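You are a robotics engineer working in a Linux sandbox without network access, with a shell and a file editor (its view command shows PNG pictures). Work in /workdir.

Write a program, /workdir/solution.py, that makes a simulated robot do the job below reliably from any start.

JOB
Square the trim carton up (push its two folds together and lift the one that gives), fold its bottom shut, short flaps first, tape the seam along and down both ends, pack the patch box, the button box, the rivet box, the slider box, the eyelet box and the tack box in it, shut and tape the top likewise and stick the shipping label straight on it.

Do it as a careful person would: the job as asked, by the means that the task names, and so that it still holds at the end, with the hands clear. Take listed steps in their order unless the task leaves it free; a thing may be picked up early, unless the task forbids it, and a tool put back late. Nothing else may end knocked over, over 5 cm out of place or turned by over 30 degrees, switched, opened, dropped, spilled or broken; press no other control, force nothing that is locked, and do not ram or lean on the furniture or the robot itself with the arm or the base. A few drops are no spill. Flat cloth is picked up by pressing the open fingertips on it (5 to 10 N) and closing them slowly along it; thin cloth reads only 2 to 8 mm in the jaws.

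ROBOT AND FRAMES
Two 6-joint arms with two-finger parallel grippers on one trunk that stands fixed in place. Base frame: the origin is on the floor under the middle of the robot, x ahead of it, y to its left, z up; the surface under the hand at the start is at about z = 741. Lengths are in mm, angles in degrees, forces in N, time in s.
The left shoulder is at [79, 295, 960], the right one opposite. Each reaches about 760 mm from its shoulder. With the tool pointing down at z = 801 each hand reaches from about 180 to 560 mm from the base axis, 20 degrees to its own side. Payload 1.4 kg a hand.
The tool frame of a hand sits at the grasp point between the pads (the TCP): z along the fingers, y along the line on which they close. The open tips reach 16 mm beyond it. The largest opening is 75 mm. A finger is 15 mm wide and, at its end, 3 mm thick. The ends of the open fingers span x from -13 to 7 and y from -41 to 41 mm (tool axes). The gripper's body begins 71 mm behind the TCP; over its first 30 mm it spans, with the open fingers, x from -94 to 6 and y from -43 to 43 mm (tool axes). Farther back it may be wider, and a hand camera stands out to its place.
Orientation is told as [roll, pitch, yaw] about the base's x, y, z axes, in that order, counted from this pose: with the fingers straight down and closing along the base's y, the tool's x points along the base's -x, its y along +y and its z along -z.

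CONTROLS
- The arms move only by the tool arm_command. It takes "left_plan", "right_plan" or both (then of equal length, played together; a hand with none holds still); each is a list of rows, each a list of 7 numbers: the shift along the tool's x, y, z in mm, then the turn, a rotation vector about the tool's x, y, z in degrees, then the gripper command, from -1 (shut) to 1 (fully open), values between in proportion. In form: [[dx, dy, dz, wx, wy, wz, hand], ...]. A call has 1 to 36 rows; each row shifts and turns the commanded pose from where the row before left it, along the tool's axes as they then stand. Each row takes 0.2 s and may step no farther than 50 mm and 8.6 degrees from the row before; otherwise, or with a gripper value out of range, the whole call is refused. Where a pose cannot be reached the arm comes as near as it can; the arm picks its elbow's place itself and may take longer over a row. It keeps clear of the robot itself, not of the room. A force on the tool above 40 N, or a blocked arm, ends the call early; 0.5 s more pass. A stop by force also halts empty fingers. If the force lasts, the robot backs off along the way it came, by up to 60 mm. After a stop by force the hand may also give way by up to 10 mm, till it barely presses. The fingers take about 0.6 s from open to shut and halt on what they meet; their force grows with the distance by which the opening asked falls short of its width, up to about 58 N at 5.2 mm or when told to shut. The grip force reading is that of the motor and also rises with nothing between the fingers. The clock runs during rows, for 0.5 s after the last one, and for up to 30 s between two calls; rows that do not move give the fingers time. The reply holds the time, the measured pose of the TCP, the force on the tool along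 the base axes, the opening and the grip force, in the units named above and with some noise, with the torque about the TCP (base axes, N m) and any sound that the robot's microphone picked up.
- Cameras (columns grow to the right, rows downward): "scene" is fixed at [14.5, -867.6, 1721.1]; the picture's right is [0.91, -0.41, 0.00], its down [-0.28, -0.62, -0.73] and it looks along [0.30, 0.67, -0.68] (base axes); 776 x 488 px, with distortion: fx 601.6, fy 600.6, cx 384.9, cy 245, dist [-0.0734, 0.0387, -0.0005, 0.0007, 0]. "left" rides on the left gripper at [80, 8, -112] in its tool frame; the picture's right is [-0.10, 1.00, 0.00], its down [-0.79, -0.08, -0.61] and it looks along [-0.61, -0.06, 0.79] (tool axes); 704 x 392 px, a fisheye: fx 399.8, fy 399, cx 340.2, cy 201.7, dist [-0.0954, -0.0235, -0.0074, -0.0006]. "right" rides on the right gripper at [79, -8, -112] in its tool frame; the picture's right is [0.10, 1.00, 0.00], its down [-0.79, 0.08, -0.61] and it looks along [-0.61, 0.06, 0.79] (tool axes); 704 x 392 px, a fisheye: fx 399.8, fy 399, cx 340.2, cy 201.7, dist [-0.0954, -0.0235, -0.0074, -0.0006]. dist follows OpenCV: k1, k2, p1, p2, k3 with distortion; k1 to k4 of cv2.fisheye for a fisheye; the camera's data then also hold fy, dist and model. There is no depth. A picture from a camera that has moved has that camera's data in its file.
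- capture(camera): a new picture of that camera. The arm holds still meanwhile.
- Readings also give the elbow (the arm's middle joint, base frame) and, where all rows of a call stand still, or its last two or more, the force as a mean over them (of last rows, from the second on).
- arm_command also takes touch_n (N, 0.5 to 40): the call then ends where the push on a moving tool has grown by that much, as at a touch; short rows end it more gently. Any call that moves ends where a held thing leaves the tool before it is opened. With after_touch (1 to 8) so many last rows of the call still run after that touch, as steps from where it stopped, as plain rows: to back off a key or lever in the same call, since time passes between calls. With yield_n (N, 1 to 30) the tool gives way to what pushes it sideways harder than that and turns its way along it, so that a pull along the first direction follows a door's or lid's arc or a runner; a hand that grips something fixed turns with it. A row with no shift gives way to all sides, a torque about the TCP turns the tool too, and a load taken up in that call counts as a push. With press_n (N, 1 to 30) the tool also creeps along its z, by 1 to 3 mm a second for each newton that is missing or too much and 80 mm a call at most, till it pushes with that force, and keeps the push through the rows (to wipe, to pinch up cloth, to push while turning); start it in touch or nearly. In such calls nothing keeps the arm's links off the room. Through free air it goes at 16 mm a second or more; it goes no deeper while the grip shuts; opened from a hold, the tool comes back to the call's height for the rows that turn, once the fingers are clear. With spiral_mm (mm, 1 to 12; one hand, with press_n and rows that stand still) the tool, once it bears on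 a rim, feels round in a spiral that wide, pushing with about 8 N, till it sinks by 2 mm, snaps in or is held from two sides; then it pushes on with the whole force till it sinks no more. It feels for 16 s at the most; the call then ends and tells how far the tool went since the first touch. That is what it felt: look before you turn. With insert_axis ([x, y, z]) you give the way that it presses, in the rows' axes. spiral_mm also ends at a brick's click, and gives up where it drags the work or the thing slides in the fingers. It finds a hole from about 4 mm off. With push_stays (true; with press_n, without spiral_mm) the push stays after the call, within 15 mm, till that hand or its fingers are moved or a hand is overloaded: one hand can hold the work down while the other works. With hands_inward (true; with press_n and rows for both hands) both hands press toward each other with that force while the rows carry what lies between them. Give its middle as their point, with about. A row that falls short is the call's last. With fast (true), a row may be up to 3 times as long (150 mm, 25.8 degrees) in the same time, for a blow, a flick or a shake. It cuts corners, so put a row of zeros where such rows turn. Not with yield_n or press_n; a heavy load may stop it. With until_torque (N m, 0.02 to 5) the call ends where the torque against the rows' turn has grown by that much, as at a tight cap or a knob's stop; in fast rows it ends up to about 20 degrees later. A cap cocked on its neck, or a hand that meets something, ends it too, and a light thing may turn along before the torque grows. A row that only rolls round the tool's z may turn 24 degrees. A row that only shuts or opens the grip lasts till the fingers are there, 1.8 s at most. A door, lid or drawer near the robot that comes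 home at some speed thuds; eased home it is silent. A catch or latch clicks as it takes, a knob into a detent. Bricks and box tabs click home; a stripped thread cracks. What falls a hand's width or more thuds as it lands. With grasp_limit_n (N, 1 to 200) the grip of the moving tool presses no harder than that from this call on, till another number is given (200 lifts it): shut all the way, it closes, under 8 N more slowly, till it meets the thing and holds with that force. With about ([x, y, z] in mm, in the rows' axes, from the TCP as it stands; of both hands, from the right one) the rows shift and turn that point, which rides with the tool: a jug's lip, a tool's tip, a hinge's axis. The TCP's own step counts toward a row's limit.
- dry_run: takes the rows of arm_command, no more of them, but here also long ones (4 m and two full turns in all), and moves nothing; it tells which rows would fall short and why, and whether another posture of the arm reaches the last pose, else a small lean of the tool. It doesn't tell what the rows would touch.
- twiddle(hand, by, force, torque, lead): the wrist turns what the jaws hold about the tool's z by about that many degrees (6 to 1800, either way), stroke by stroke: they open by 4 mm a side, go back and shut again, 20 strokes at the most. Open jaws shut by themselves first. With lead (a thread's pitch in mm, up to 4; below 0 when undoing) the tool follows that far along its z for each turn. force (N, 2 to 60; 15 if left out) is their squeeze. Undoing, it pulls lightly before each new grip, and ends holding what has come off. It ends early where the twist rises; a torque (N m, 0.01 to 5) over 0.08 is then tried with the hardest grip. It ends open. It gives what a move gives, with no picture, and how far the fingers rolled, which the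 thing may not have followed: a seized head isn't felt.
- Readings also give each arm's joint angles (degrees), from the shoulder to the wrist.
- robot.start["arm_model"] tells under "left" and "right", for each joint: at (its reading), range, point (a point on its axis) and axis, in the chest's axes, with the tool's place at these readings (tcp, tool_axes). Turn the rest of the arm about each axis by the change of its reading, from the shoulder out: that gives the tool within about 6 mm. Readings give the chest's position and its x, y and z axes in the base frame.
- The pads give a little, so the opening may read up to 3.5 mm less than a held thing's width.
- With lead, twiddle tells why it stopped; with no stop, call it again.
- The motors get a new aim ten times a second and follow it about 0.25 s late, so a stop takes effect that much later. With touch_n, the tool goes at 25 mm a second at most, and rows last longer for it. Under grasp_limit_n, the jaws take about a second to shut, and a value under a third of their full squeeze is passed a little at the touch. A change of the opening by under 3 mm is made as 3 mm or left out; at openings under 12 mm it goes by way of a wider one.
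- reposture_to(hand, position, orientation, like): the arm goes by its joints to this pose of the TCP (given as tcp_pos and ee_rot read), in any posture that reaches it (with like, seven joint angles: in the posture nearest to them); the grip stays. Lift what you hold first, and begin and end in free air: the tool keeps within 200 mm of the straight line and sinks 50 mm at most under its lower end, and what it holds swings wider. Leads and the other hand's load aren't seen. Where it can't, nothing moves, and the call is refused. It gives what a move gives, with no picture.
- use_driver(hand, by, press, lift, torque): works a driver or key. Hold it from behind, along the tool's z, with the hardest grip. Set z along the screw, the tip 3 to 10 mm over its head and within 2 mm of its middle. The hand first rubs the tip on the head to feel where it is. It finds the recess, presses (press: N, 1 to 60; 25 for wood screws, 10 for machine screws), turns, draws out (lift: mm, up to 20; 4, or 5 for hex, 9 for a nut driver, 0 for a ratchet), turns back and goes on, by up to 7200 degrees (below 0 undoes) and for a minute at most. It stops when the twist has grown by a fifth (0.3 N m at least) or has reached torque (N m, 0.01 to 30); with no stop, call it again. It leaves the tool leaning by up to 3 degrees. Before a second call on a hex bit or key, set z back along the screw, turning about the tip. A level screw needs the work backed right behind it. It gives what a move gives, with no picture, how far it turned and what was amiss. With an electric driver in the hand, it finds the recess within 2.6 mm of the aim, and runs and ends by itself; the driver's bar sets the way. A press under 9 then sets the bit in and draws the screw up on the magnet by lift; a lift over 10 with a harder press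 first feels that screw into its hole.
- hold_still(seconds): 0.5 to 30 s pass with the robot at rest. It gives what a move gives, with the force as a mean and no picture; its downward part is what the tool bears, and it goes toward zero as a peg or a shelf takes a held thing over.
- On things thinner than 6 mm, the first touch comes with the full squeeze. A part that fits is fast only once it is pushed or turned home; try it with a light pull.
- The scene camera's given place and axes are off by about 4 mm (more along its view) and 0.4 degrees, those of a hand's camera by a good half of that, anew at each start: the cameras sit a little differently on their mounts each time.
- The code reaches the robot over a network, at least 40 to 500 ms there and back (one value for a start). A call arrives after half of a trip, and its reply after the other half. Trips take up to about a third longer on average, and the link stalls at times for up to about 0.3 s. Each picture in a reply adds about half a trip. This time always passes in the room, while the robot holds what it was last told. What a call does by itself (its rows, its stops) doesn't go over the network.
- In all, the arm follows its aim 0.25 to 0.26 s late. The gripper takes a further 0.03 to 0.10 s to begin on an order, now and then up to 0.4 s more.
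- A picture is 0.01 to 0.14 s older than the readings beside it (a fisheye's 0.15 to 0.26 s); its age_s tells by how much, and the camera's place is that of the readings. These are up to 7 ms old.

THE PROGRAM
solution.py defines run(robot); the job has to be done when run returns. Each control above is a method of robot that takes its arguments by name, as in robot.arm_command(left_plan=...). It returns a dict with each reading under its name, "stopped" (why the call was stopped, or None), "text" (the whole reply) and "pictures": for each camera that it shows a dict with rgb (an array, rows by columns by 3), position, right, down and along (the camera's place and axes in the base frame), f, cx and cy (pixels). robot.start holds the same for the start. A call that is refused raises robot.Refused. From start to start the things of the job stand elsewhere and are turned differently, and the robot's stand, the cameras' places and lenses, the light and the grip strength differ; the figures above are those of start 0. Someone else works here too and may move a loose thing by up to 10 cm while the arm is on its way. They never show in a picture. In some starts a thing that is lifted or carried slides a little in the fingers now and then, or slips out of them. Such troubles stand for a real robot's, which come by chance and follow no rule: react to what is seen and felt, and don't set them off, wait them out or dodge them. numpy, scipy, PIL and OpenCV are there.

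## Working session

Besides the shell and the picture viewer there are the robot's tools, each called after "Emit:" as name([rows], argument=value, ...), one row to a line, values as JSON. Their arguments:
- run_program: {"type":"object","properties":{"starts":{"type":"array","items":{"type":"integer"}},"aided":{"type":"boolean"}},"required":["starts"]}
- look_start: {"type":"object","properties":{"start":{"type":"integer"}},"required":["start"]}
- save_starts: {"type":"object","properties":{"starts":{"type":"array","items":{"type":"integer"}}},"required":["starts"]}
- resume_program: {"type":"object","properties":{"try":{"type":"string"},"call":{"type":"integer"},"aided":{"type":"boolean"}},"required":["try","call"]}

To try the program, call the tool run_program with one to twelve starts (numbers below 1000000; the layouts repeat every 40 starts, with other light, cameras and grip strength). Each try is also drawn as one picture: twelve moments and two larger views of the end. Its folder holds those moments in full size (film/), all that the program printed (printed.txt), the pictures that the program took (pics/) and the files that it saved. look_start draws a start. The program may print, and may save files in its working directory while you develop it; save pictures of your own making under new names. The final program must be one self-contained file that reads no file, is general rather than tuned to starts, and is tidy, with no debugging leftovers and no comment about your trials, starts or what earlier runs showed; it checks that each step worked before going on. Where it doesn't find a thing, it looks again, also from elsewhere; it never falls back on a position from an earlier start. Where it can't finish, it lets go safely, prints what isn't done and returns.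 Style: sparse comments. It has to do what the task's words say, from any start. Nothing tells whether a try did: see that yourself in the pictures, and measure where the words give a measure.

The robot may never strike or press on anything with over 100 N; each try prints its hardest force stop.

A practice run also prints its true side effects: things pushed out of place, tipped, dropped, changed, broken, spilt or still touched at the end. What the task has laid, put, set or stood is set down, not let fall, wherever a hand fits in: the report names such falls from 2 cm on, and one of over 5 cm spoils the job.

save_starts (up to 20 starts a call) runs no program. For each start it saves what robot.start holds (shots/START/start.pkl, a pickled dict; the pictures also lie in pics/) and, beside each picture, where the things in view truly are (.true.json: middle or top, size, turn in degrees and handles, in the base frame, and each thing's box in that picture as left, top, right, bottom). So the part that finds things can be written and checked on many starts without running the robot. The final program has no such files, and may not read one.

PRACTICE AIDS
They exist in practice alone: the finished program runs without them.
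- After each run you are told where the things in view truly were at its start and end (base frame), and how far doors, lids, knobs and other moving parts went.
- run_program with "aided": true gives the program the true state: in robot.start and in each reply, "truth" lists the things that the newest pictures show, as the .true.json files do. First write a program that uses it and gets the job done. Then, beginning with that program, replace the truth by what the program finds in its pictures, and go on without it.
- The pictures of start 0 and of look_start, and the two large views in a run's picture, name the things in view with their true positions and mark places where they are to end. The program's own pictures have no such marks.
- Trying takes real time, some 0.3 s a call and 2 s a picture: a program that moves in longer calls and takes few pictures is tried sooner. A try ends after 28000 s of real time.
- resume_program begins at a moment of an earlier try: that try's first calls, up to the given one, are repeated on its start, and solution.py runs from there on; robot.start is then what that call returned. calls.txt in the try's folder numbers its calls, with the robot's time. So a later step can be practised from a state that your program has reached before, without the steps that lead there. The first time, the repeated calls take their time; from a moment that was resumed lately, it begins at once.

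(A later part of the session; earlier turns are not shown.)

View /workdir/tmp/a.png

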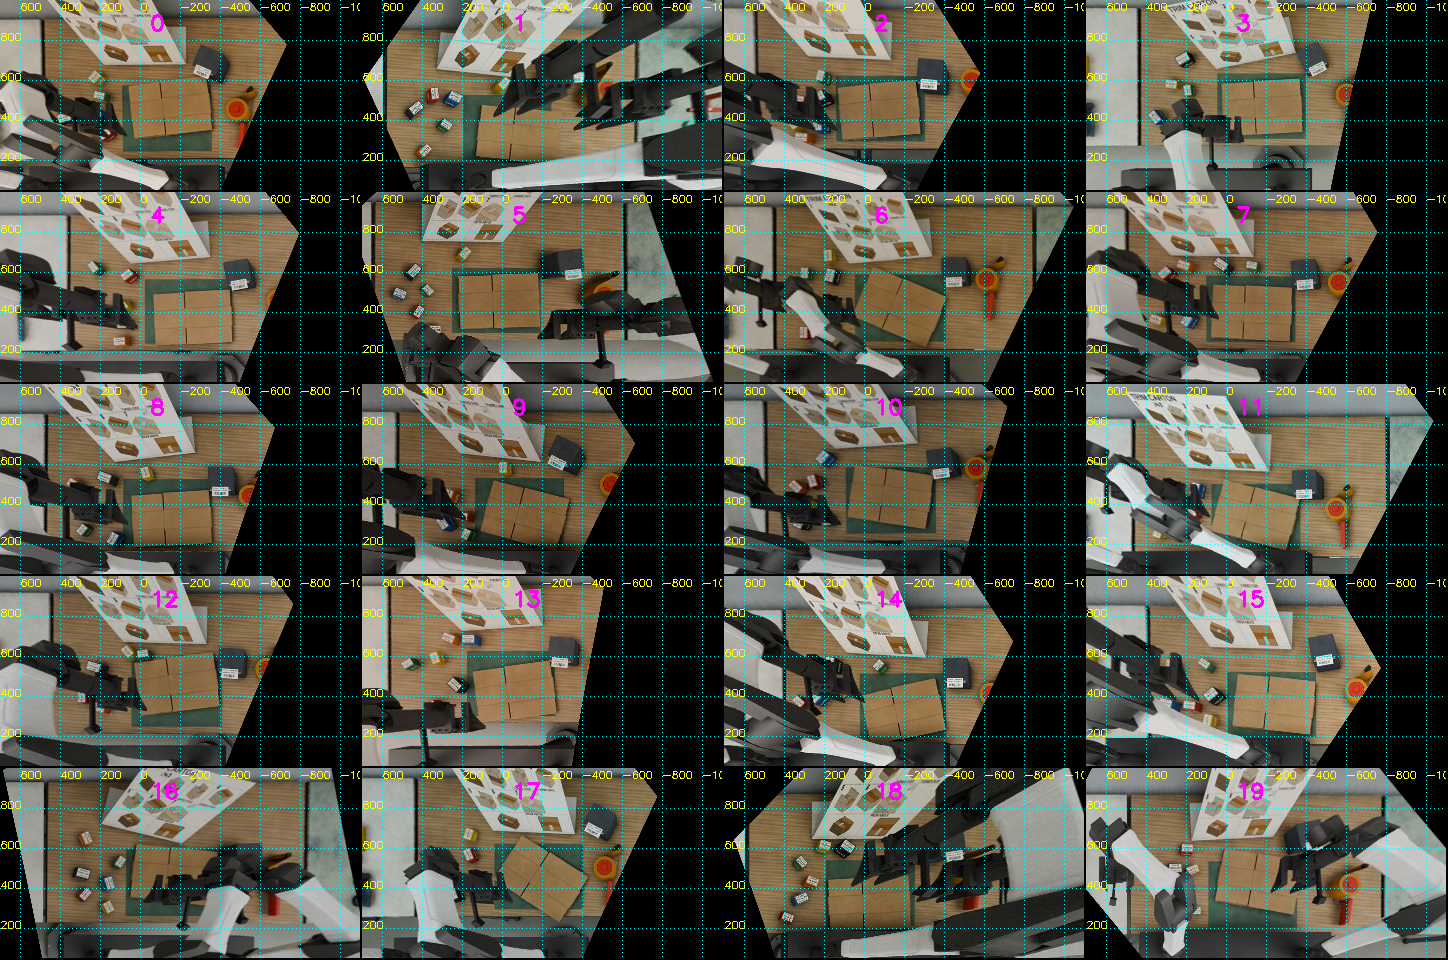

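```bash
cd /workdir; cat > bot0.py <<'EOF'


class Bot:
    def __init__(self, robot):
        self.r = robot
        self.last = robot.start
        self.kin = {s: Kin(robot.start["arm_model"][s], np.array(robot.start["chest position"])) if "arm_model" in robot.start else Kin(MODEL[s], V(0,0,960)) for s in SIDES}
        self.cmd = {s: self.pose(s) for s in SIDES}
        self.grip = {s: min(1, self.last[s + "_grip_width"] / 37.5 - 1) for s in SIDES}
        self.truth = {t["name"]: t for t in robot.start.get("truth", [])}

    def pose(self, s):
        return np.array(self.last[s + "_tcp_pos"], float), rpy(*self.last[s + "_ee_rot"])

    def q(self, s):
        return np.array(self.last[s + "_joint angles"])[Kin.J]

    def rows(self, s, path):
        p, R = self.cmd[s]
        out = []
        for p2, R2, g in path:
            out.append([float(x) for x in np.r_[R.T @ (p2 - p), rotvec(R.T @ R2), np.clip(g,-1,1)]])
            p, R = p2, R2
        self.cmd[s] = (p, R)
        self.grip[s] = g
        return out

    def line(self, a, b, g, n):
        w = rotvec(a[1].T @ b[1])
        return [(a[0] + (b[0] - a[0]) * k / n, a[1] @ from_rotvec(w * k / n), g) for k in range(1, n + 1)]

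    def ok(self, s, path):
        q = self.q(s)
        for p, R, g in path:
            q, e = self.kin[s].ik(p, R, q)
            if e > 1:
                print("UNREACHABLE", s, p.round(), to_rpy(R).round(), q.round(), round(e))
                return False
        return True

    def play(self, paths, **kw):
        if not all(self.ok(s, paths[s]) for s in paths):
            return None
        n = max(len(p) for p in paths.values())
        for i in range(0, n, 36):
            self.last = self.r.arm_command(**{s + "_plan": self.rows(s, paths[s][i:i + 36]) for s in paths}, **kw)
            if self.last["stopped"]:
                break
        for s in paths:
            p, R = self.pose(s)
            print(s[0], "%.1f" % self.last["time_s"], "cmd", self.cmd[s][0].round(0), to_rpy(self.cmd[s][1]).round(0), "err", (p - self.cmd[s][0]).round(1), rotvec(R @ self.cmd[s][1].T).round(1), "F", self.last[s + "_force"], "w", self.last[s + "_grip_width"], self.last["stopped"] or "", self.last.get("sound", ""))
            if self.last["stopped"]:
                self.cmd[s] = (p, R)
        return self.last

    def go(self, left=None, right=None, step=35, n=1, **kw):
        tg = {s: t for s, t in (("left", left), ("right", right)) if t is not None}
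        for s, t in tg.items():
            n = max(n, math.ceil(np.linalg.norm(t[0] - self.cmd[s][0]) / step), math.ceil(np.linalg.norm(rotvec(t[1].T @ self.cmd[s][1])) / 8))
        return self.play({s: self.line(self.cmd[s], t, t[2] if len(t) > 2 else self.grip[s], n) for s, t in tg.items()}, **kw)

    def snap(self, c):
        r = self.r.capture(camera=c)
        self.truth.update({t["name"]: t for t in r.get("truth", [])})
        return Cam(r["pictures"][c])

    def tell(self):
        t = self.truth
        print("   ", t.get("trim carton", {}).get("centre"), t.get("trim carton", {}).get("yaw"), t.get("trim carton", {}).get("tilt"), {"".join(w[0] for w in n.split()[2:]): v["now"] for n, v in sorted(t.items()) if "now" in v})


np.set_printoptions(suppress=True, linewidth=200)
EOF
python3 - <<'EOF' >> bot0.py
import pickle
d=pickle.load(open('/workdir/shots/0/start.pkl','rb'))
print("MODEL =",d['arm_model'])
EOF
cat > t1.py <<'EOF'

def run(robot):
    b = Bot(robot)
    for p,r in [((380,-400,900),(0,0,-25)),((470,-470,840),(0,0,-25)),((500,-480,840),(0,-10,20)),((540,-450,860),(0,-20,-60)),((560,-490,810),(0,-20,-100)),((560,-490,850),(0,-20,-20)),((520,-560,830),(0,-15,60)),((440,-500,860),(0,-5,0)),((330,-500,860),(0,5,0)),((300,-520,830),(0,0,70)),((400,-400,880),(0,0,0)),((540,-330,840),(0,-15,-23)),((550,-325,805),(0,-50,-23)),((450,-300,900),(0,-30,0)),((580,-60,860),(0,-60,20)),((580,-60,940),(0,-70,20))]:
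        if b.go(right=(V(*p), rpy(*r))): b.snap("right")
EOF
cat base.py bot0.py t1.py > solution.py; python3 -c "
from dev import *
for p,r in [((380,-400,900),(0,0,-25)),((470,-470,840),(0,0,-25)),((500,-480,840),(0,-10,20)),((540,-450,860),(0,-20,-60)),((560,-490,810),(0,-20,-100)),((560,-490,850),(0,-20,-20)),((520,-560,830),(0,-15,60)),((440,-500,860),(0,-5,0)),((330,-500,860),(0,5,0)),((300,-520,830),(0,0,70)),((400,-400,880),(0,0,0)),((540,-330,840),(0,-15,-23)),((550,-325,805),(0,-50,-23)),((450,-300,900),(0,-30,0)),((580,-60,860),(0,-60,20)),((580,-60,940),(0,-70,20))]:
    print(p,r,reach('right',V(*p),rpy(*r)))
"
```

```text
(380, -400, 900) (0, 0, -25) (array([-18.3,  25.4,  91.7,  62.9,  90. ,   6.7]), 0.015175376968166314)
(470, -470, 840) (0, 0, -25) (array([-22.8,  55.4,  55.2,  69.4,  90. ,   2.2]), 0.03763809814062699)
(500, -480, 840) (0, -10, 20) (array([-21.1,  51.7,  60.9,  59.8,  83.4, -40.7]), 0.0015667834215954243)
(540, -450, 860) (0, -20, -60) (array([-16.1,  49.9,  60.1,  55.3, 103.7,  42.1]), 0.004473893373146653)
(560, -490, 810) (0, -20, -100) (array([-19.2,  79.4,  13.8,  83.5, 109.7,  80.2]), 0.24748363603266166)
(560, -490, 850) (0, -20, -20) (array([-20.8,  57.2,  49.3,  53.5,  89.7,  -0.8]), 0.004347220371872121)
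(520, -560, 830) (0, -15, 60) (array([-29.5,  79.7,   8.4,  88. ,  75. , -89.5]), 4.5104874110822175)
(440, -500, 860) (0, -5, 0) (array([-26.1,  43.6,  71.1,  60.8,  87.8, -26. ]), 0.0010672084465847356)
(330, -500, 860) (0, 5, 0) (array([-31.4,  30.7,  94.3,  59.3,  92.6, -31.3]), 0.005249551374316902)
(300, -520, 830) (0, 0, 70) (array([ -35. ,   18.1,  119.6,   42.3,   90. , -105. ]), 0.0009184656194991318)
(400, -400, 880) (0, 0, 0) (array([-14.6,  30.4,  88.9,  60.7,  90. , -14.6]), 0.05673708626332493)
(540, -330, 840) (0, -15, -23) (array([-3.6, 47.8, 68.2, 49.8, 94.9, 18.8]), 0.005101434010009874)
(550, -325, 805) (0, -50, -23) (array([  2. ,  34.5, 115.3, -17.1, 108.9,  16.7]), 0.0002962431032219335)
(450, -300, 900) (0, -30, 0) (array([ -0. ,  11.3, 113.1,  25.6,  90. ,  -0. ]), 0.0004177490971942144)
(580, -60, 860) (0, -60, 20) (array([ 26.1,  38.3, 101.7, -19.8,  95.2,   3. ]), 0.0004999172692737906)
(580, -60, 940) (0, -70, 20) (array([ 26.3,  28.4, 106. , -24.3,  95.9,   2.2]), 0.0008922533450211821)
```

Emit:
run_program(starts=[0])

```text
start 0: the program ran to its end; ended at 30 s after 30 calls; force stops 0; side effects: none; picture: runs/004_start0/film.png
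truly, at the start (base frame, mm): trim carton middle [466.0, -51.0, 743.0], turned -84.0 degrees; patch box middle [420.0, 376.0, 758.0], turned -73.0 degrees; trim carton inside top [422.0, -55.0, 829.0], turned -84.0 degrees; button box middle [430.0, 225.0, 757.0], turned -72.0 degrees; rivet box middle [296.0, 271.0, 755.0], turned 54.0 degrees; slider box middle [338.0, 183.0, 755.0], turned -52.0 degrees; eyelet box middle [531.0, 209.0, 754.0], turned -103.0 degrees; tack box middle [624.0, 232.0, 754.0], turned -42.0 degrees; shipping label middle [613.0, -339.0, 815.0], turned -113.0 degrees; trim carton left bottom flap middle [373.0, -25.0, 750.0], turned to 0.0 degrees (shut 90.0, open 0.0); trim carton front bottom flap middle [373.0, -60.0, 743.0], turned to 0.0 degrees (shut 90.0, open 0.0); trim carton left wall middle [463.0, -16.0, 750.0], turned to 2.0 degrees (shut 90.0, open 0.0); trim carton back bottom flap middle [391.0, -229.0, 753.0], turned to 0.0 degrees (shut 90.0, open 0.0); trim carton right bottom flap middle [398.0, -264.0, 746.0], turned to -0.0 degrees (shut 90.0, open 0.0); trim carton back wall middle [484.0, -219.0, 753.0], turned to 178.0 degrees (shut 90.0, open 0.0); trim carton left top flap middle [552.0, -6.0, 750.0], turned to 0.0 degrees (shut 90.0, open 0.0)
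truly, at the end (base frame, mm): trim carton middle [466.0, -51.0, 743.0], turned -84.0 degrees; patch box middle [420.0, 376.0, 758.0], turned -73.0 degrees; trim carton inside top [422.0, -55.0, 829.0], turned -84.0 degrees; button box middle [430.0, 225.0, 757.0], turned -72.0 degrees; rivet box middle [296.0, 271.0, 755.0], turned 54.0 degrees; slider box middle [338.0, 183.0, 755.0], turned -52.0 degrees; eyelet box middle [531.0, 209.0, 754.0], turned -103.0 degrees; tack box middle [624.0, 232.0, 754.0], turned -42.0 degrees; shipping label middle [613.0, -339.0, 815.0], turned -113.0 degrees; trim carton front top flap middle [560.0, -41.0, 743.0], turned to 0.0 degrees (shut 90.0, open 0.0); trim carton left top flap middle [552.0, -6.0, 750.0], turned to 0.0 degrees (shut 90.0, open 0.0); trim carton left wall middle [463.0, -16.0, 750.0], turned to 2.0 degrees (shut 90.0, open 0.0); trim carton back top flap middle [577.0, -210.0, 753.0], turned to 0.0 degrees (shut 90.0, open 0.0); carton leaflet middle [796.0, -3.0, 873.0], turned -90.0 degrees; trim carton back wall middle [484.0, -219.0, 753.0], turned to 178.0 degrees (shut 90.0, open 0.0); trim carton right top flap middle [577.0, -245.0, 746.0], turned to -0.0 degrees (shut 90.0, open 0.0)
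truly, parts that move: trim carton left bottom flap turns from 90 (shut) to 0 (open) degrees: 0 at the start, 0 to 0 on the way, 0 at the end; trim carton front bottom flap turns from 90 (shut) to 0 (open) degrees: 0 at the start, 0 to 0 on the way, 0 at the end; trim carton left wall turns from 90 (shut) to 0 (open) degrees: 2 at the start, 2 to 2 on the way, 2 at the end; trim carton back bottom flap turns from 90 (shut) to 0 (open) degrees: 0 at the start, 0 to 0 on the way, 0 at the end; trim carton right bottom flap turns from 90 (shut) to 0 (open) degrees: -0 at the start, -0 to -0 on the way, -0 at the end; trim carton back wall turns from 90 (shut) to 0 (open) degrees: 178 at the start, 178 to 178 on the way, 178 at the end; trim carton left top flap turns from 90 (shut) to 0 (open) degrees: 0 at the start, 0 to 0 on the way, 0 at the end; trim carton right wall turns from 90 (shut) to 0 (open) degrees: 2 at the start, 2 to 2 on the way, 2 at the end
r 2.9 cmd [ 380. -400.  900.] [  0.   0. -25.] err [-0.6  1.   1.9] [-0.3 -0.4 -0.1] F [-4.6, 1.6, -1.2] w 75.0  
r 4.3 cmd [ 470. -470.  840.] [  0.   0. -25.] err [2.  1.2 1.7] [-0.5 -0.6 -0.1] F [-6.1, 2.7, -0.3] w 75.0  
r 6.2 cmd [ 500. -480.  840.] [ -0. -10.  20.] err [-3.7 -1.4 -6.3] [-0.   0.9 -0.6] F [0.3, 0.2, 0.0] w 75.0  
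r 9.1 cmd [ 540. -450.  860.] [  0. -20. -60.] err [ 0.8 -2.3  2.5] [-0.  -0.3  0.1] F [-8.4, 1.8, -1.2] w 75.0  
r 10.9 cmd [ 560. -490.  810.] [   0.  -20. -100.] err [1.6 4.3 4.2] [ 0.1 -0.5  0.5] F [-3.0, 1.7, 1.5] w 75.0  
r 13.8 cmd [ 560. -490.  850.] [  0. -20. -20.] err [-3.   0.6 -8.5] [ 0.   0.9 -0.4] F [0.0, 0.8, 0.0] w 75.0  
UNREACHABLE right [ 520. -560.  830.] [  0. -15.  60.] [-30.  80.   8.  88.  75. -89.] 5
r 15.3 cmd [ 440. -500.  860.] [ 0. -5.  0.] err [ 0.5  2.6 -7.4] [ 0.   0.2 -0.1] F [1.5, -0.2, -0.4] w 75.0  
r 16.7 cmd [ 330. -500.  860.] [0. 5. 0.] err [-3.1  2.3 -3.6] [0.4 0.4 0.1] F [4.7, -1.4, -0.3] w 75.0  
r 19.2 cmd [ 300. -520.  830.] [ 0.  0. 70.] err [-1.5  1.1 -2.6] [-0.1  0.5 -0.1] F [2.4, -0.8, -0.5] w 75.0  
r 21.6 cmd [ 400. -400.  880.] [-0.  0. -0.] err [0.  0.8 1.8] [-0.1 -0.5 -0. ] F [2.1, -1.3, 1.1] w 75.0  
r 23.3 cmd [ 540. -330.  840.] [ -0. -15. -23.] err [-2.2  0.   1.9] [-0.1 -0.4  0.1] F [-6.8, 0.2, -0.1] w 75.0  
r 24.9 cmd [ 550. -325.  805.] [ -0. -50. -23.] err [-2.2 -1.  -5.7] [ 0.5  0.9 -0. ] F [2.1, 0.2, -1.0] w 75.0  
r 26.6 cmd [ 450. -300.  900.] [  0. -30.   0.] err [-3.5  0.5 -4.3] [-0.1  0.8 -0.1] F [-2.1, 0.5, -2.2] w 75.0  
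r 28.8 cmd [580. -60. 860.] [  0. -60.  20.] err [-2.1 -3.4  1.7] [ 0.3  0.2 -0.1] F [-1.3, -1.0, 1.9] w 75.0  
r 30.1 cmd [580. -60. 940.] [  0. -70.  20.] err [ 0.3 -1.7 -4.7] [-0.1  0.9 -0.1] F [0.3, -0.1, -0.4] w 75.0
```

```bash
cd /workdir; P=runs/004_start0/pics; ls $P/*.png | tr '\n' ' '; python3 mont.py tmp/a.png 2 1 $(ls $P/*right.png | sed -n 2,9p);  python3 mont.py tmp/b.png 2 1 $(ls $P/*right.png | sed -n '12,13p;15,16p')
```

```text
runs/004_start0/pics/000_left.png runs/004_start0/pics/000_right.png runs/004_start0/pics/000_scene.png runs/004_start0/pics/002_right.png runs/004_start0/pics/004_right.png runs/004_start0/pics/007_right.png runs/004_start0/pics/009_right.png runs/004_start0/pics/011_right.png runs/004_start0/pics/014_right.png runs/004_start0/pics/016_right.png runs/004_start0/pics/018_right.png runs/004_start0/pics/021_right.png runs/004_start0/pics/023_right.png runs/004_start0/pics/025_right.png runs/004_start0/pics/028_right.png runs/004_start0/pics/030_right.png runs/004_start0/pics/032_right.png runs/004_start0/pics/035_right.png 
```

View /workdir/tmp/a.png

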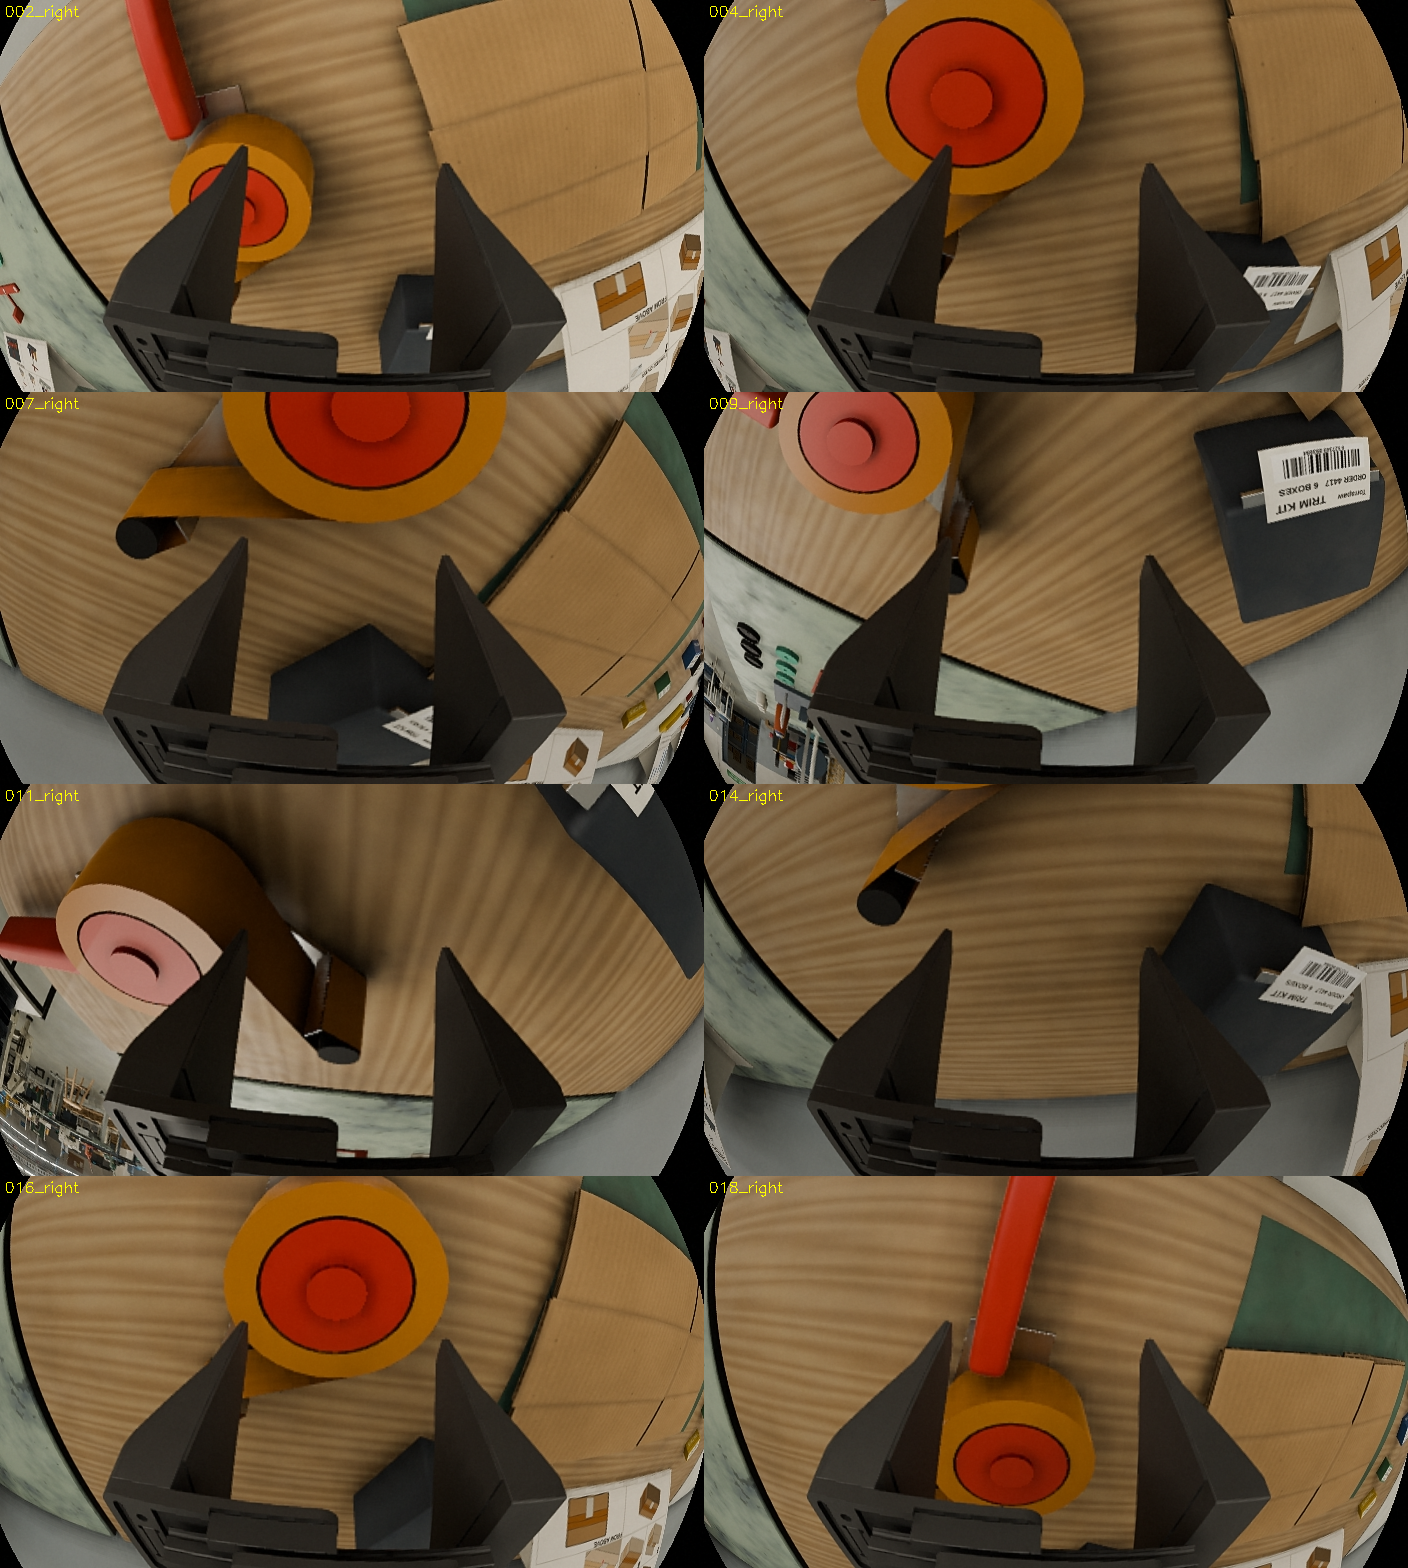

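View /workdir/tmp/b.png

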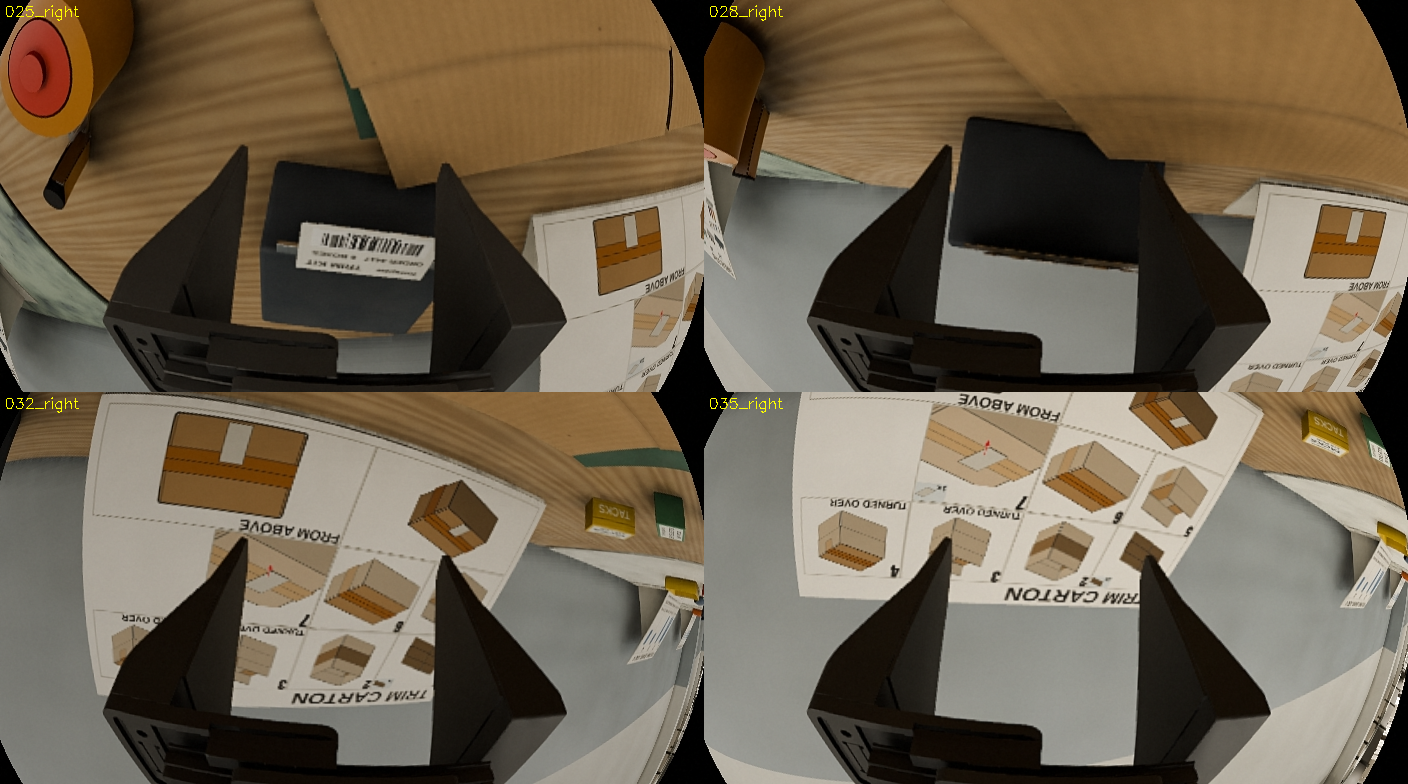

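```bash
cd /workdir; python3 -c "
from dev import *
P='runs/004_start0/pics/'
ims=[]
for f,(x0,y0,x1,y1) in [('007_right',(100,50,260,190)),('014_right',(130,10,290,150)),('011_right',(250,145,410,285))]:
    im=load(P+f).rgb[y0:y1,x0:x1]
    im=cv2.resize(im,None,fx=3.2,fy=3.2,interpolation=cv2.INTER_CUBIC)
    ims.append((255*(im/255.)**0.55).astype(np.uint8))
c=load(P+'032_right')
ims.append(cv2.resize(c.rgb[10:150,150:310],None,fx=3.2,fy=3.2,interpolation=cv2.INTER_CUBIC)[::-1,::-1])
c=load(P+'035_right')
ims.append(cv2.resize(c.rgb[0:140,200:360],None,fx=3.2,fy=3.2,interpolation=cv2.INTER_CUBIC)[::-1,::-1])
ims.append(cv2.resize(c.rgb[0:140,370:530],None,fx=3.2,fy=3.2,interpolation=cv2.INTER_CUBIC)[::-1,::-1])
save('tmp/a.png',ims,3)
ims=[]
for f,z in [('002_right',778),('004_right',797),('007_right',797),('014_right',797),('018_right',778),('021_right',778)]:
    ims.append(top(load(P+f),z,200,650,-600,-400,0.8,50))
ims.append(top(load('runs/003_start0/pics/005_scene'),797,200,650,-600,-400,0.8,50))
save('tmp/b.png',ims)
"
```

```text
(no output)
```

View /workdir/tmp/a.png

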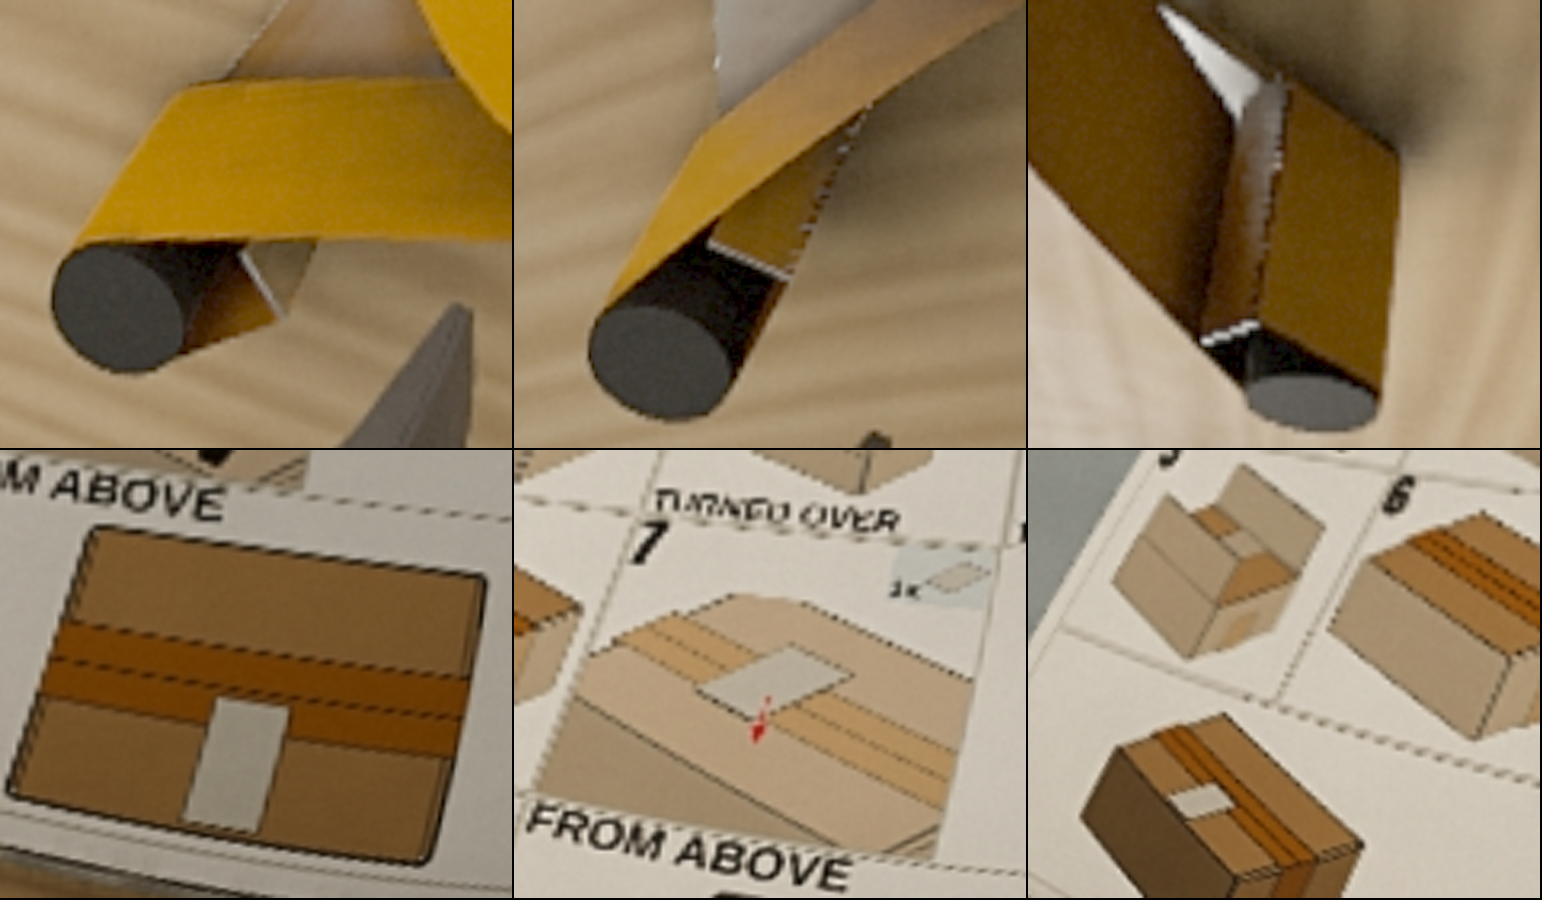

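View /workdir/tmp/b.png

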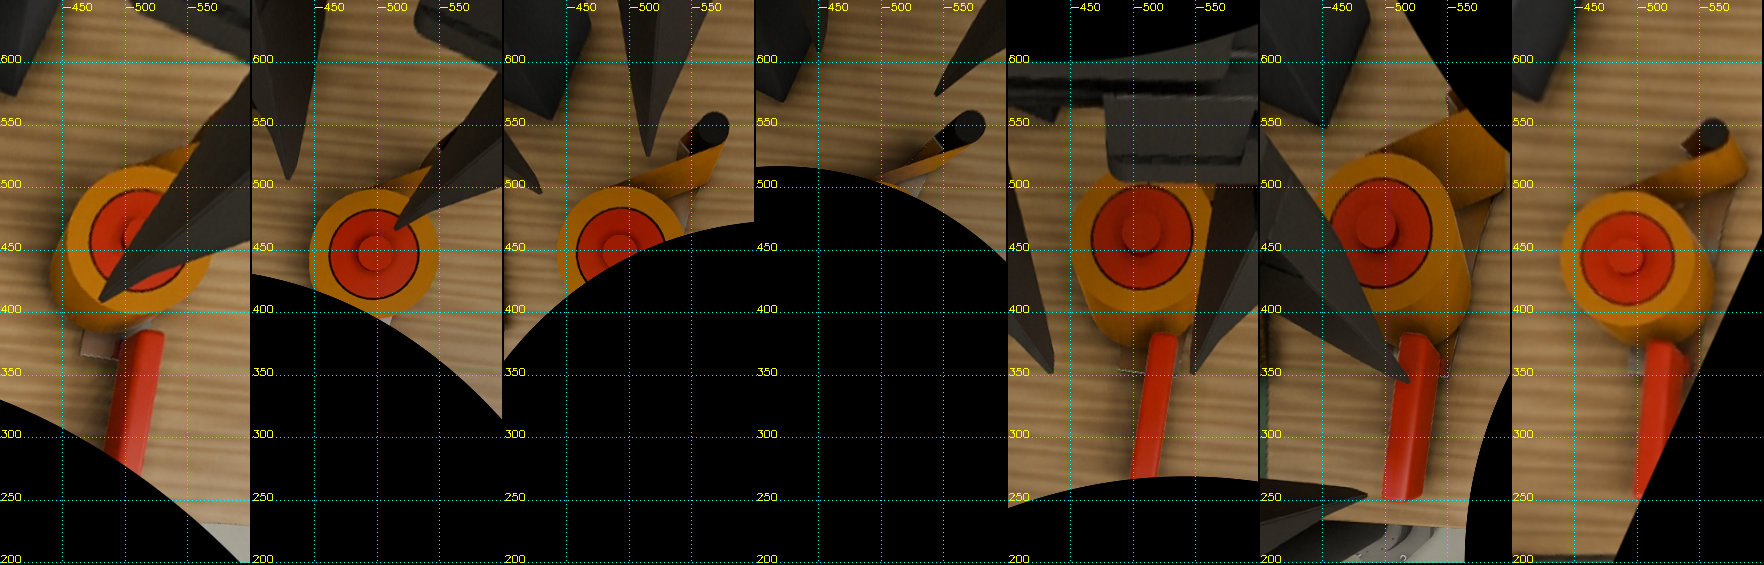

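```bash
cd /workdir; cat > t2.py <<'EOF'

def run(robot):
    b = Bot(robot)
    t = b.truth["trim carton"]
    O = V(*t["centre"][:2], 741); yaw = t["yaw"] + 90
    u = rz(yaw) @ V(0, -1, 0); w = rz(yaw) @ V(1, 0, 0)
    P = lambda a, c, h: O + u * a + w * c + EZ * h
    RL = rz(yaw) @ rpy(-35, 0, 0)
    RR = rz(yaw) @ rpy(25, 0, 0)
    tip = lambda p, R: (p - R[:, 2] * 16, R, -1)
    b.go(left=tip(P(-135, -15, 60), RL), right=tip(P(303, -15, 60), RR))
    b.go(left=tip(P(-135, -15, 15), RL), right=tip(P(303, -15, 15), RR))
    b.snap("left"); b.snap("right")
    b.go(left=tip(P(-135, -15, -10), RL), step=3, touch_n=5)
    b.go(right=tip(P(303, -15, -10), RR), step=3, touch_n=5)
    b.snap("left"); b.snap("right"); b.snap("scene")
    hl = b.pose("left")[0][2] + 16 * RL[2, 2] - 741; hr = b.pose("right")[0][2] + 16 * RR[2, 2] - 741
    print(hl, hr)
    b.go(left=tip(P(-120, -15, hl + 1), RL), step=3)
    b.go(right=tip(P(280, -15, hr + 1), RR), step=3)
    b.snap("scene"); b.tell()
    for a in [10, 20, 40, 60]:
        r = 158
        b.go(right=tip(P(120 + r * math.cos(math.radians(a)), -15, hr + (r - a * 0.6) * math.sin(math.radians(a))), RR), step=6)
        b.snap("scene"); b.tell()
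    RR = rz(yaw) @ rpy(45, 0, 0)
    b.go(right=tip(P(120, -15, 110), RR), step=8)
    b.snap("scene"); b.tell()
    b.go(right=tip(P(240, -15, 110), RR), step=8)
    b.snap("scene"); b.tell()
    robot.hold_still(seconds=10)
    b.snap("scene"); b.tell()
EOF
cat base.py bot0.py t2.py > solution.py
```

```text
(no output)
```

Emit:
run_program(starts=[0], aided=true)

```text
start 0: the program ran to its end; ended at 34 s after 25 calls; force stops 0; side effects: tc carton left is still touched; picture: runs/005_start0/film.png
truly, at the start (base frame, mm): trim carton middle [466.0, -51.0, 743.0], turned -84.0 degrees; patch box middle [420.0, 376.0, 758.0], turned -73.0 degrees; trim carton inside top [422.0, -55.0, 829.0], turned -84.0 degrees; button box middle [430.0, 225.0, 757.0], turned -72.0 degrees; rivet box middle [296.0, 271.0, 755.0], turned 54.0 degrees; slider box middle [338.0, 183.0, 755.0], turned -52.0 degrees; eyelet box middle [531.0, 209.0, 754.0], turned -103.0 degrees; tack box middle [624.0, 232.0, 754.0], turned -42.0 degrees; shipping label middle [613.0, -339.0, 815.0], turned -113.0 degrees; trim carton left bottom flap middle [373.0, -25.0, 750.0], turned to 0.0 degrees (shut 90.0, open 0.0); trim carton front bottom flap middle [373.0, -60.0, 743.0], turned to 0.0 degrees (shut 90.0, open 0.0); trim carton left wall middle [463.0, -16.0, 750.0], turned to 2.0 degrees (shut 90.0, open 0.0); trim carton back bottom flap middle [391.0, -229.0, 753.0], turned to 0.0 degrees (shut 90.0, open 0.0); trim carton right bottom flap middle [398.0, -264.0, 746.0], turned to -0.0 degrees (shut 90.0, open 0.0); trim carton back wall middle [484.0, -219.0, 753.0], turned to 178.0 degrees (shut 90.0, open 0.0); trim carton left top flap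 middle [552.0, -6.0, 750.0], turned to 0.0 degrees (shut 90.0, open 0.0)
truly, at the end (base frame, mm): trim carton middle [466.0, -46.0, 743.0], turned -84.0 degrees; patch box middle [420.0, 376.0, 758.0], turned -73.0 degrees; trim carton inside top [422.0, -50.0, 829.0], turned -84.0 degrees; button box middle [430.0, 225.0, 757.0], turned -72.0 degrees; rivet box middle [296.0, 271.0, 755.0], turned 54.0 degrees; slider box middle [338.0, 183.0, 755.0], turned -52.0 degrees; eyelet box middle [531.0, 209.0, 754.0], turned -103.0 degrees; tack box middle [624.0, 232.0, 754.0], turned -42.0 degrees; shipping label middle [613.0, -339.0, 815.0], turned -113.0 degrees; trim carton left wall middle [463.0, -11.0, 750.0], turned to 2.0 degrees (shut 90.0, open 0.0); trim carton back wall middle [483.0, -215.0, 753.0], turned to 178.0 degrees (shut 90.0, open 0.0); trim carton left bottom flap middle [374.0, -19.0, 750.0], turned to 0.0 degrees (shut 90.0, open 0.0); trim carton right wall middle [486.0, -250.0, 746.0], turned to 2.0 degrees (shut 90.0, open 0.0); trim carton left top flap middle [553.0, -2.0, 750.0], turned to 0.0 degrees (shut 90.0, open 0.0); trim carton back bottom flap middle [390.0, -224.0, 753.0], turned to 0.0 degrees (shut 90.0, open 0.0); trim carton front bottom flap middle [373.0, -55.0, 743.0], turned to -0.0 degrees (shut 90.0, open 0.0)
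truly, parts that move: trim carton left bottom flap turns from 90 (shut) to 0 (open) degrees: 0 at the start, 0 to 0 on the way, 0 at the end; trim carton front bottom flap turns from 90 (shut) to 0 (open) degrees: 0 at the start, 0 to 0 on the way, -0 at the end; trim carton left wall turns from 90 (shut) to 0 (open) degrees: 2 at the start, 2 to 2 on the way, 2 at the end; trim carton back bottom flap turns from 90 (shut) to 0 (open) degrees: 0 at the start, 0 to 0 on the way, 0 at the end; trim carton right bottom flap turns from 90 (shut) to 0 (open) degrees: -0 at the start, -0 to -0 on the way, -0 at the end; trim carton back wall turns from 90 (shut) to 0 (open) degrees: 178 at the start, 178 to 178 on the way, 178 at the end; trim carton left top flap turns from 90 (shut) to 0 (open) degrees: 0 at the start, 0 to 0 on the way, 0 at the end; trim carton right wall turns from 90 (shut) to 0 (open) degrees: 2 at the start, 2 to 2 on the way, 2 at the end
 0.2] w 0.0 stopped in row 9 (left hand): the force on the tool changed by as much as was asked; the commanded pose now lies on the row's line, as far along as the tool got 
r 8.2 cmd [ 483. -361.  746.] [25.  0.  6.] err [ 3.9 -3.5 24. ] [-0.7 -0.9 -0.1] F [2.7, -1.3, -0.6] w 0.0 stopped in row 6 (right hand): the force on the tool changed by as much as was asked; the commanded pose now lies on the row's line, as far along as the tool got 
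5.493567291376166 13.999075407413557
l 10.2 cmd [438.  76. 761.] [-35.   0.   6.] err [-1.2  2.7  2.7] [-0.2  0.1  0.2] F [0.1, 1.3, -0.7] w 0.0  
r 12.8 cmd [ 481. -338.  770.] [25.  0.  6.] err [-4.  -6.9 -3.9] [-0.6  0.9 -0.3] F [2.4, -2.8, -1.2] w 0.0  
    [467.0, -45.0, 743.0] -84.0 0 {'bbf': 0.0, 'bw': 178.0, 'fbf': 0.0, 'lbf': 0.0, 'ltf': 0.0, 'lw': 2.0, 'rbf': -0.0, 'rtf': -0.0, 'rw': 2.0}
r 14.4 cmd [ 481. -333.  796.] [25.  0.  6.] err [-4.6 -2.3 -7.5] [-0.3  1.2  0.3] F [2.5, -1.0, -1.1] w 0.0  
    [467.0, -45.0, 743.0] -84.0 0 {'bbf': 0.0, 'bw': 178.0, 'fbf': 0.0, 'lbf': 0.0, 'ltf': 0.0, 'lw': 2.0, 'rbf': -0.0, 'rtf': -0.0, 'rw': 2.0}
r 16.1 cmd [ 480. -326.  819.] [25.  0.  6.] err [-4.3 -3.8 -8. ] [-0.3  1.2  0.3] F [-0.3, -0.2, -1.5] w 0.0  
    [467.0, -45.0, 743.0] -84.0 0 {'bbf': 0.0, 'bw': 178.0, 'fbf': 0.0, 'lbf': 0.0, 'ltf': 0.0, 'lw': 2.0, 'rbf': -0.0, 'rtf': -0.0, 'rw': 2.0}
r 18.4 cmd [ 477. -299.  856.] [25.  0.  6.] err [-2.5 -3.9 -6.7] [-0.3  1.2  0.3] F [-0.6, -0.5, -2.0] w 0.0  
    [466.0, -46.0, 743.0] -84.0 0 {'bbf': 0.0, 'bw': 178.0, 'fbf': 0.0, 'lbf': 0.0, 'ltf': 0.0, 'lw': 2.0, 'rbf': -0.0, 'rtf': -0.0, 'rw': 2.0}
r 20.7 cmd [ 473. -257.  875.] [25.  0.  6.] err [-1.6 -3.3 -3. ] [-0.5  0.9  0.3] F [4.6, -1.5, 0.7] w 0.0  
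    [466.0, -46.0, 743.0] -84.0 0 {'bbf': 0.0, 'bw': 178.0, 'fbf': 0.0, 'lbf': 0.0, 'ltf': 0.0, 'lw': 2.0, 'rbf': -0.0, 'rtf': -0.0, 'rw': 2.0}
r 23.3 cmd [ 465. -183.  862.] [45.  0.  6.] err [ 1.7 -2.6  7.4] [-0.5 -1.1  0.2] F [4.1, -1.1, 0.3] w 0.0  
    [466.0, -46.0, 743.0] -84.0 0 {'bbf': 0.0, 'bw': 178.0, 'fbf': -0.0, 'lbf': 0.0, 'ltf': 0.0, 'lw': 2.0, 'rbf': -0.0, 'rtf': -0.0, 'rw': 2.0}
UNREACHABLE right [ 477. -303.  862.] [45.  0.  6.] [-14.  65.  44.  88.  48. -27.] 10
    [466.0, -46.0, 743.0] -84.0 0 {'bbf': 0.0, 'bw': 178.0, 'fbf': -0.0, 'lbf': 0.0, 'ltf': 0.0, 'lw': 2.0, 'rbf': -0.0, 'rtf': -0.0, 'rw': 2.0}
    [466.0, -46.0, 743.0] -84.0 0 {'bbf': 0.0, 'bw': 178.0, 'fbf': -0.0, 'lbf': 0.0, 'ltf': 0.0, 'lw': 2.0, 'rbf': -0.0, 'rtf': -0.0, 'rw': 2.0}
```

```bash
cd /workdir; P=runs/005_start0/pics; ls $P/*.png | tr '\n' ' '; head -8 runs/005_start0/printed.txt | cut -c1-160; python3 mont.py tmp/a.png 2 1 $(ls $P/*.png | sed -n '6,9p')
```

```text
runs/005_start0/pics/000_left.png runs/005_start0/pics/000_right.png runs/005_start0/pics/000_scene.png runs/005_start0/pics/003_left.png runs/005_start0/pics/004_right.png runs/005_start0/pics/008_left.png runs/005_start0/pics/009_right.png runs/005_start0/pics/010_scene.png runs/005_start0/pics/013_scene.png runs/005_start0/pics/015_scene.png runs/005_start0/pics/017_scene.png runs/005_start0/pics/019_scene.png runs/005_start0/pics/021_scene.png runs/005_start0/pics/023_scene.png runs/005_start0/pics/024_scene.png runs/005_start0/pics/027_scene.png l 3.0 cmd [436.  91. 814.] [-35.   0.   6.] err [-1.1  3.1  3.2] [ 0.6 -0.6 -0.3] F [-4.8, 1.0, 0.4] w 0.0  
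r 3.0 cmd [ 483. -361.  816.] [25.  0.  6.] err [ 0.6 -2.   1.2] [-0.6 -0.4 -0.1] F [-7.1, 2.8, 0.9] w 0.0  
l 3.9 cmd [436.  91. 769.] [-35.   0.   6.] err [3.3 2.5 4.6] [ 0.1 -0.8  0.3] F [-2.3, -0.1, 2.4] w 0.0  
r 3.9 cmd [ 483. -361.  771.] [25.  0.  6.] err [ 4.1 -3.7  5.2] [-0.7 -0.8 -0.1] F [1.6, -0.5, 0.3] w 0.0  
l 6.4 cmd [436.  91. 744.] [-35.   0.   6.] err [ 1.6  0.8 15.4] [ 0.2 -0.5  0.2] F [0.2, 0.2, 0.2] w 0.0 stopped in row 9 (left hand): the force on the tool ch
r 8.2 cmd [ 483. -361.  746.] [25.  0.  6.] err [ 3.9 -3.5 24. ] [-0.7 -0.9 -0.1] F [2.7, -1.3, -0.6] w 0.0 stopped in row 6 (right hand): the force on the tool
5.493567291376166 13.999075407413557
l 10.2 cmd [438.  76. 761.] [-35.   0.   6.] err [-1.2  2.7  2.7] [-0.2  0.1  0.2] F [0.1, 1.3, -0.7] w 0.0  
```

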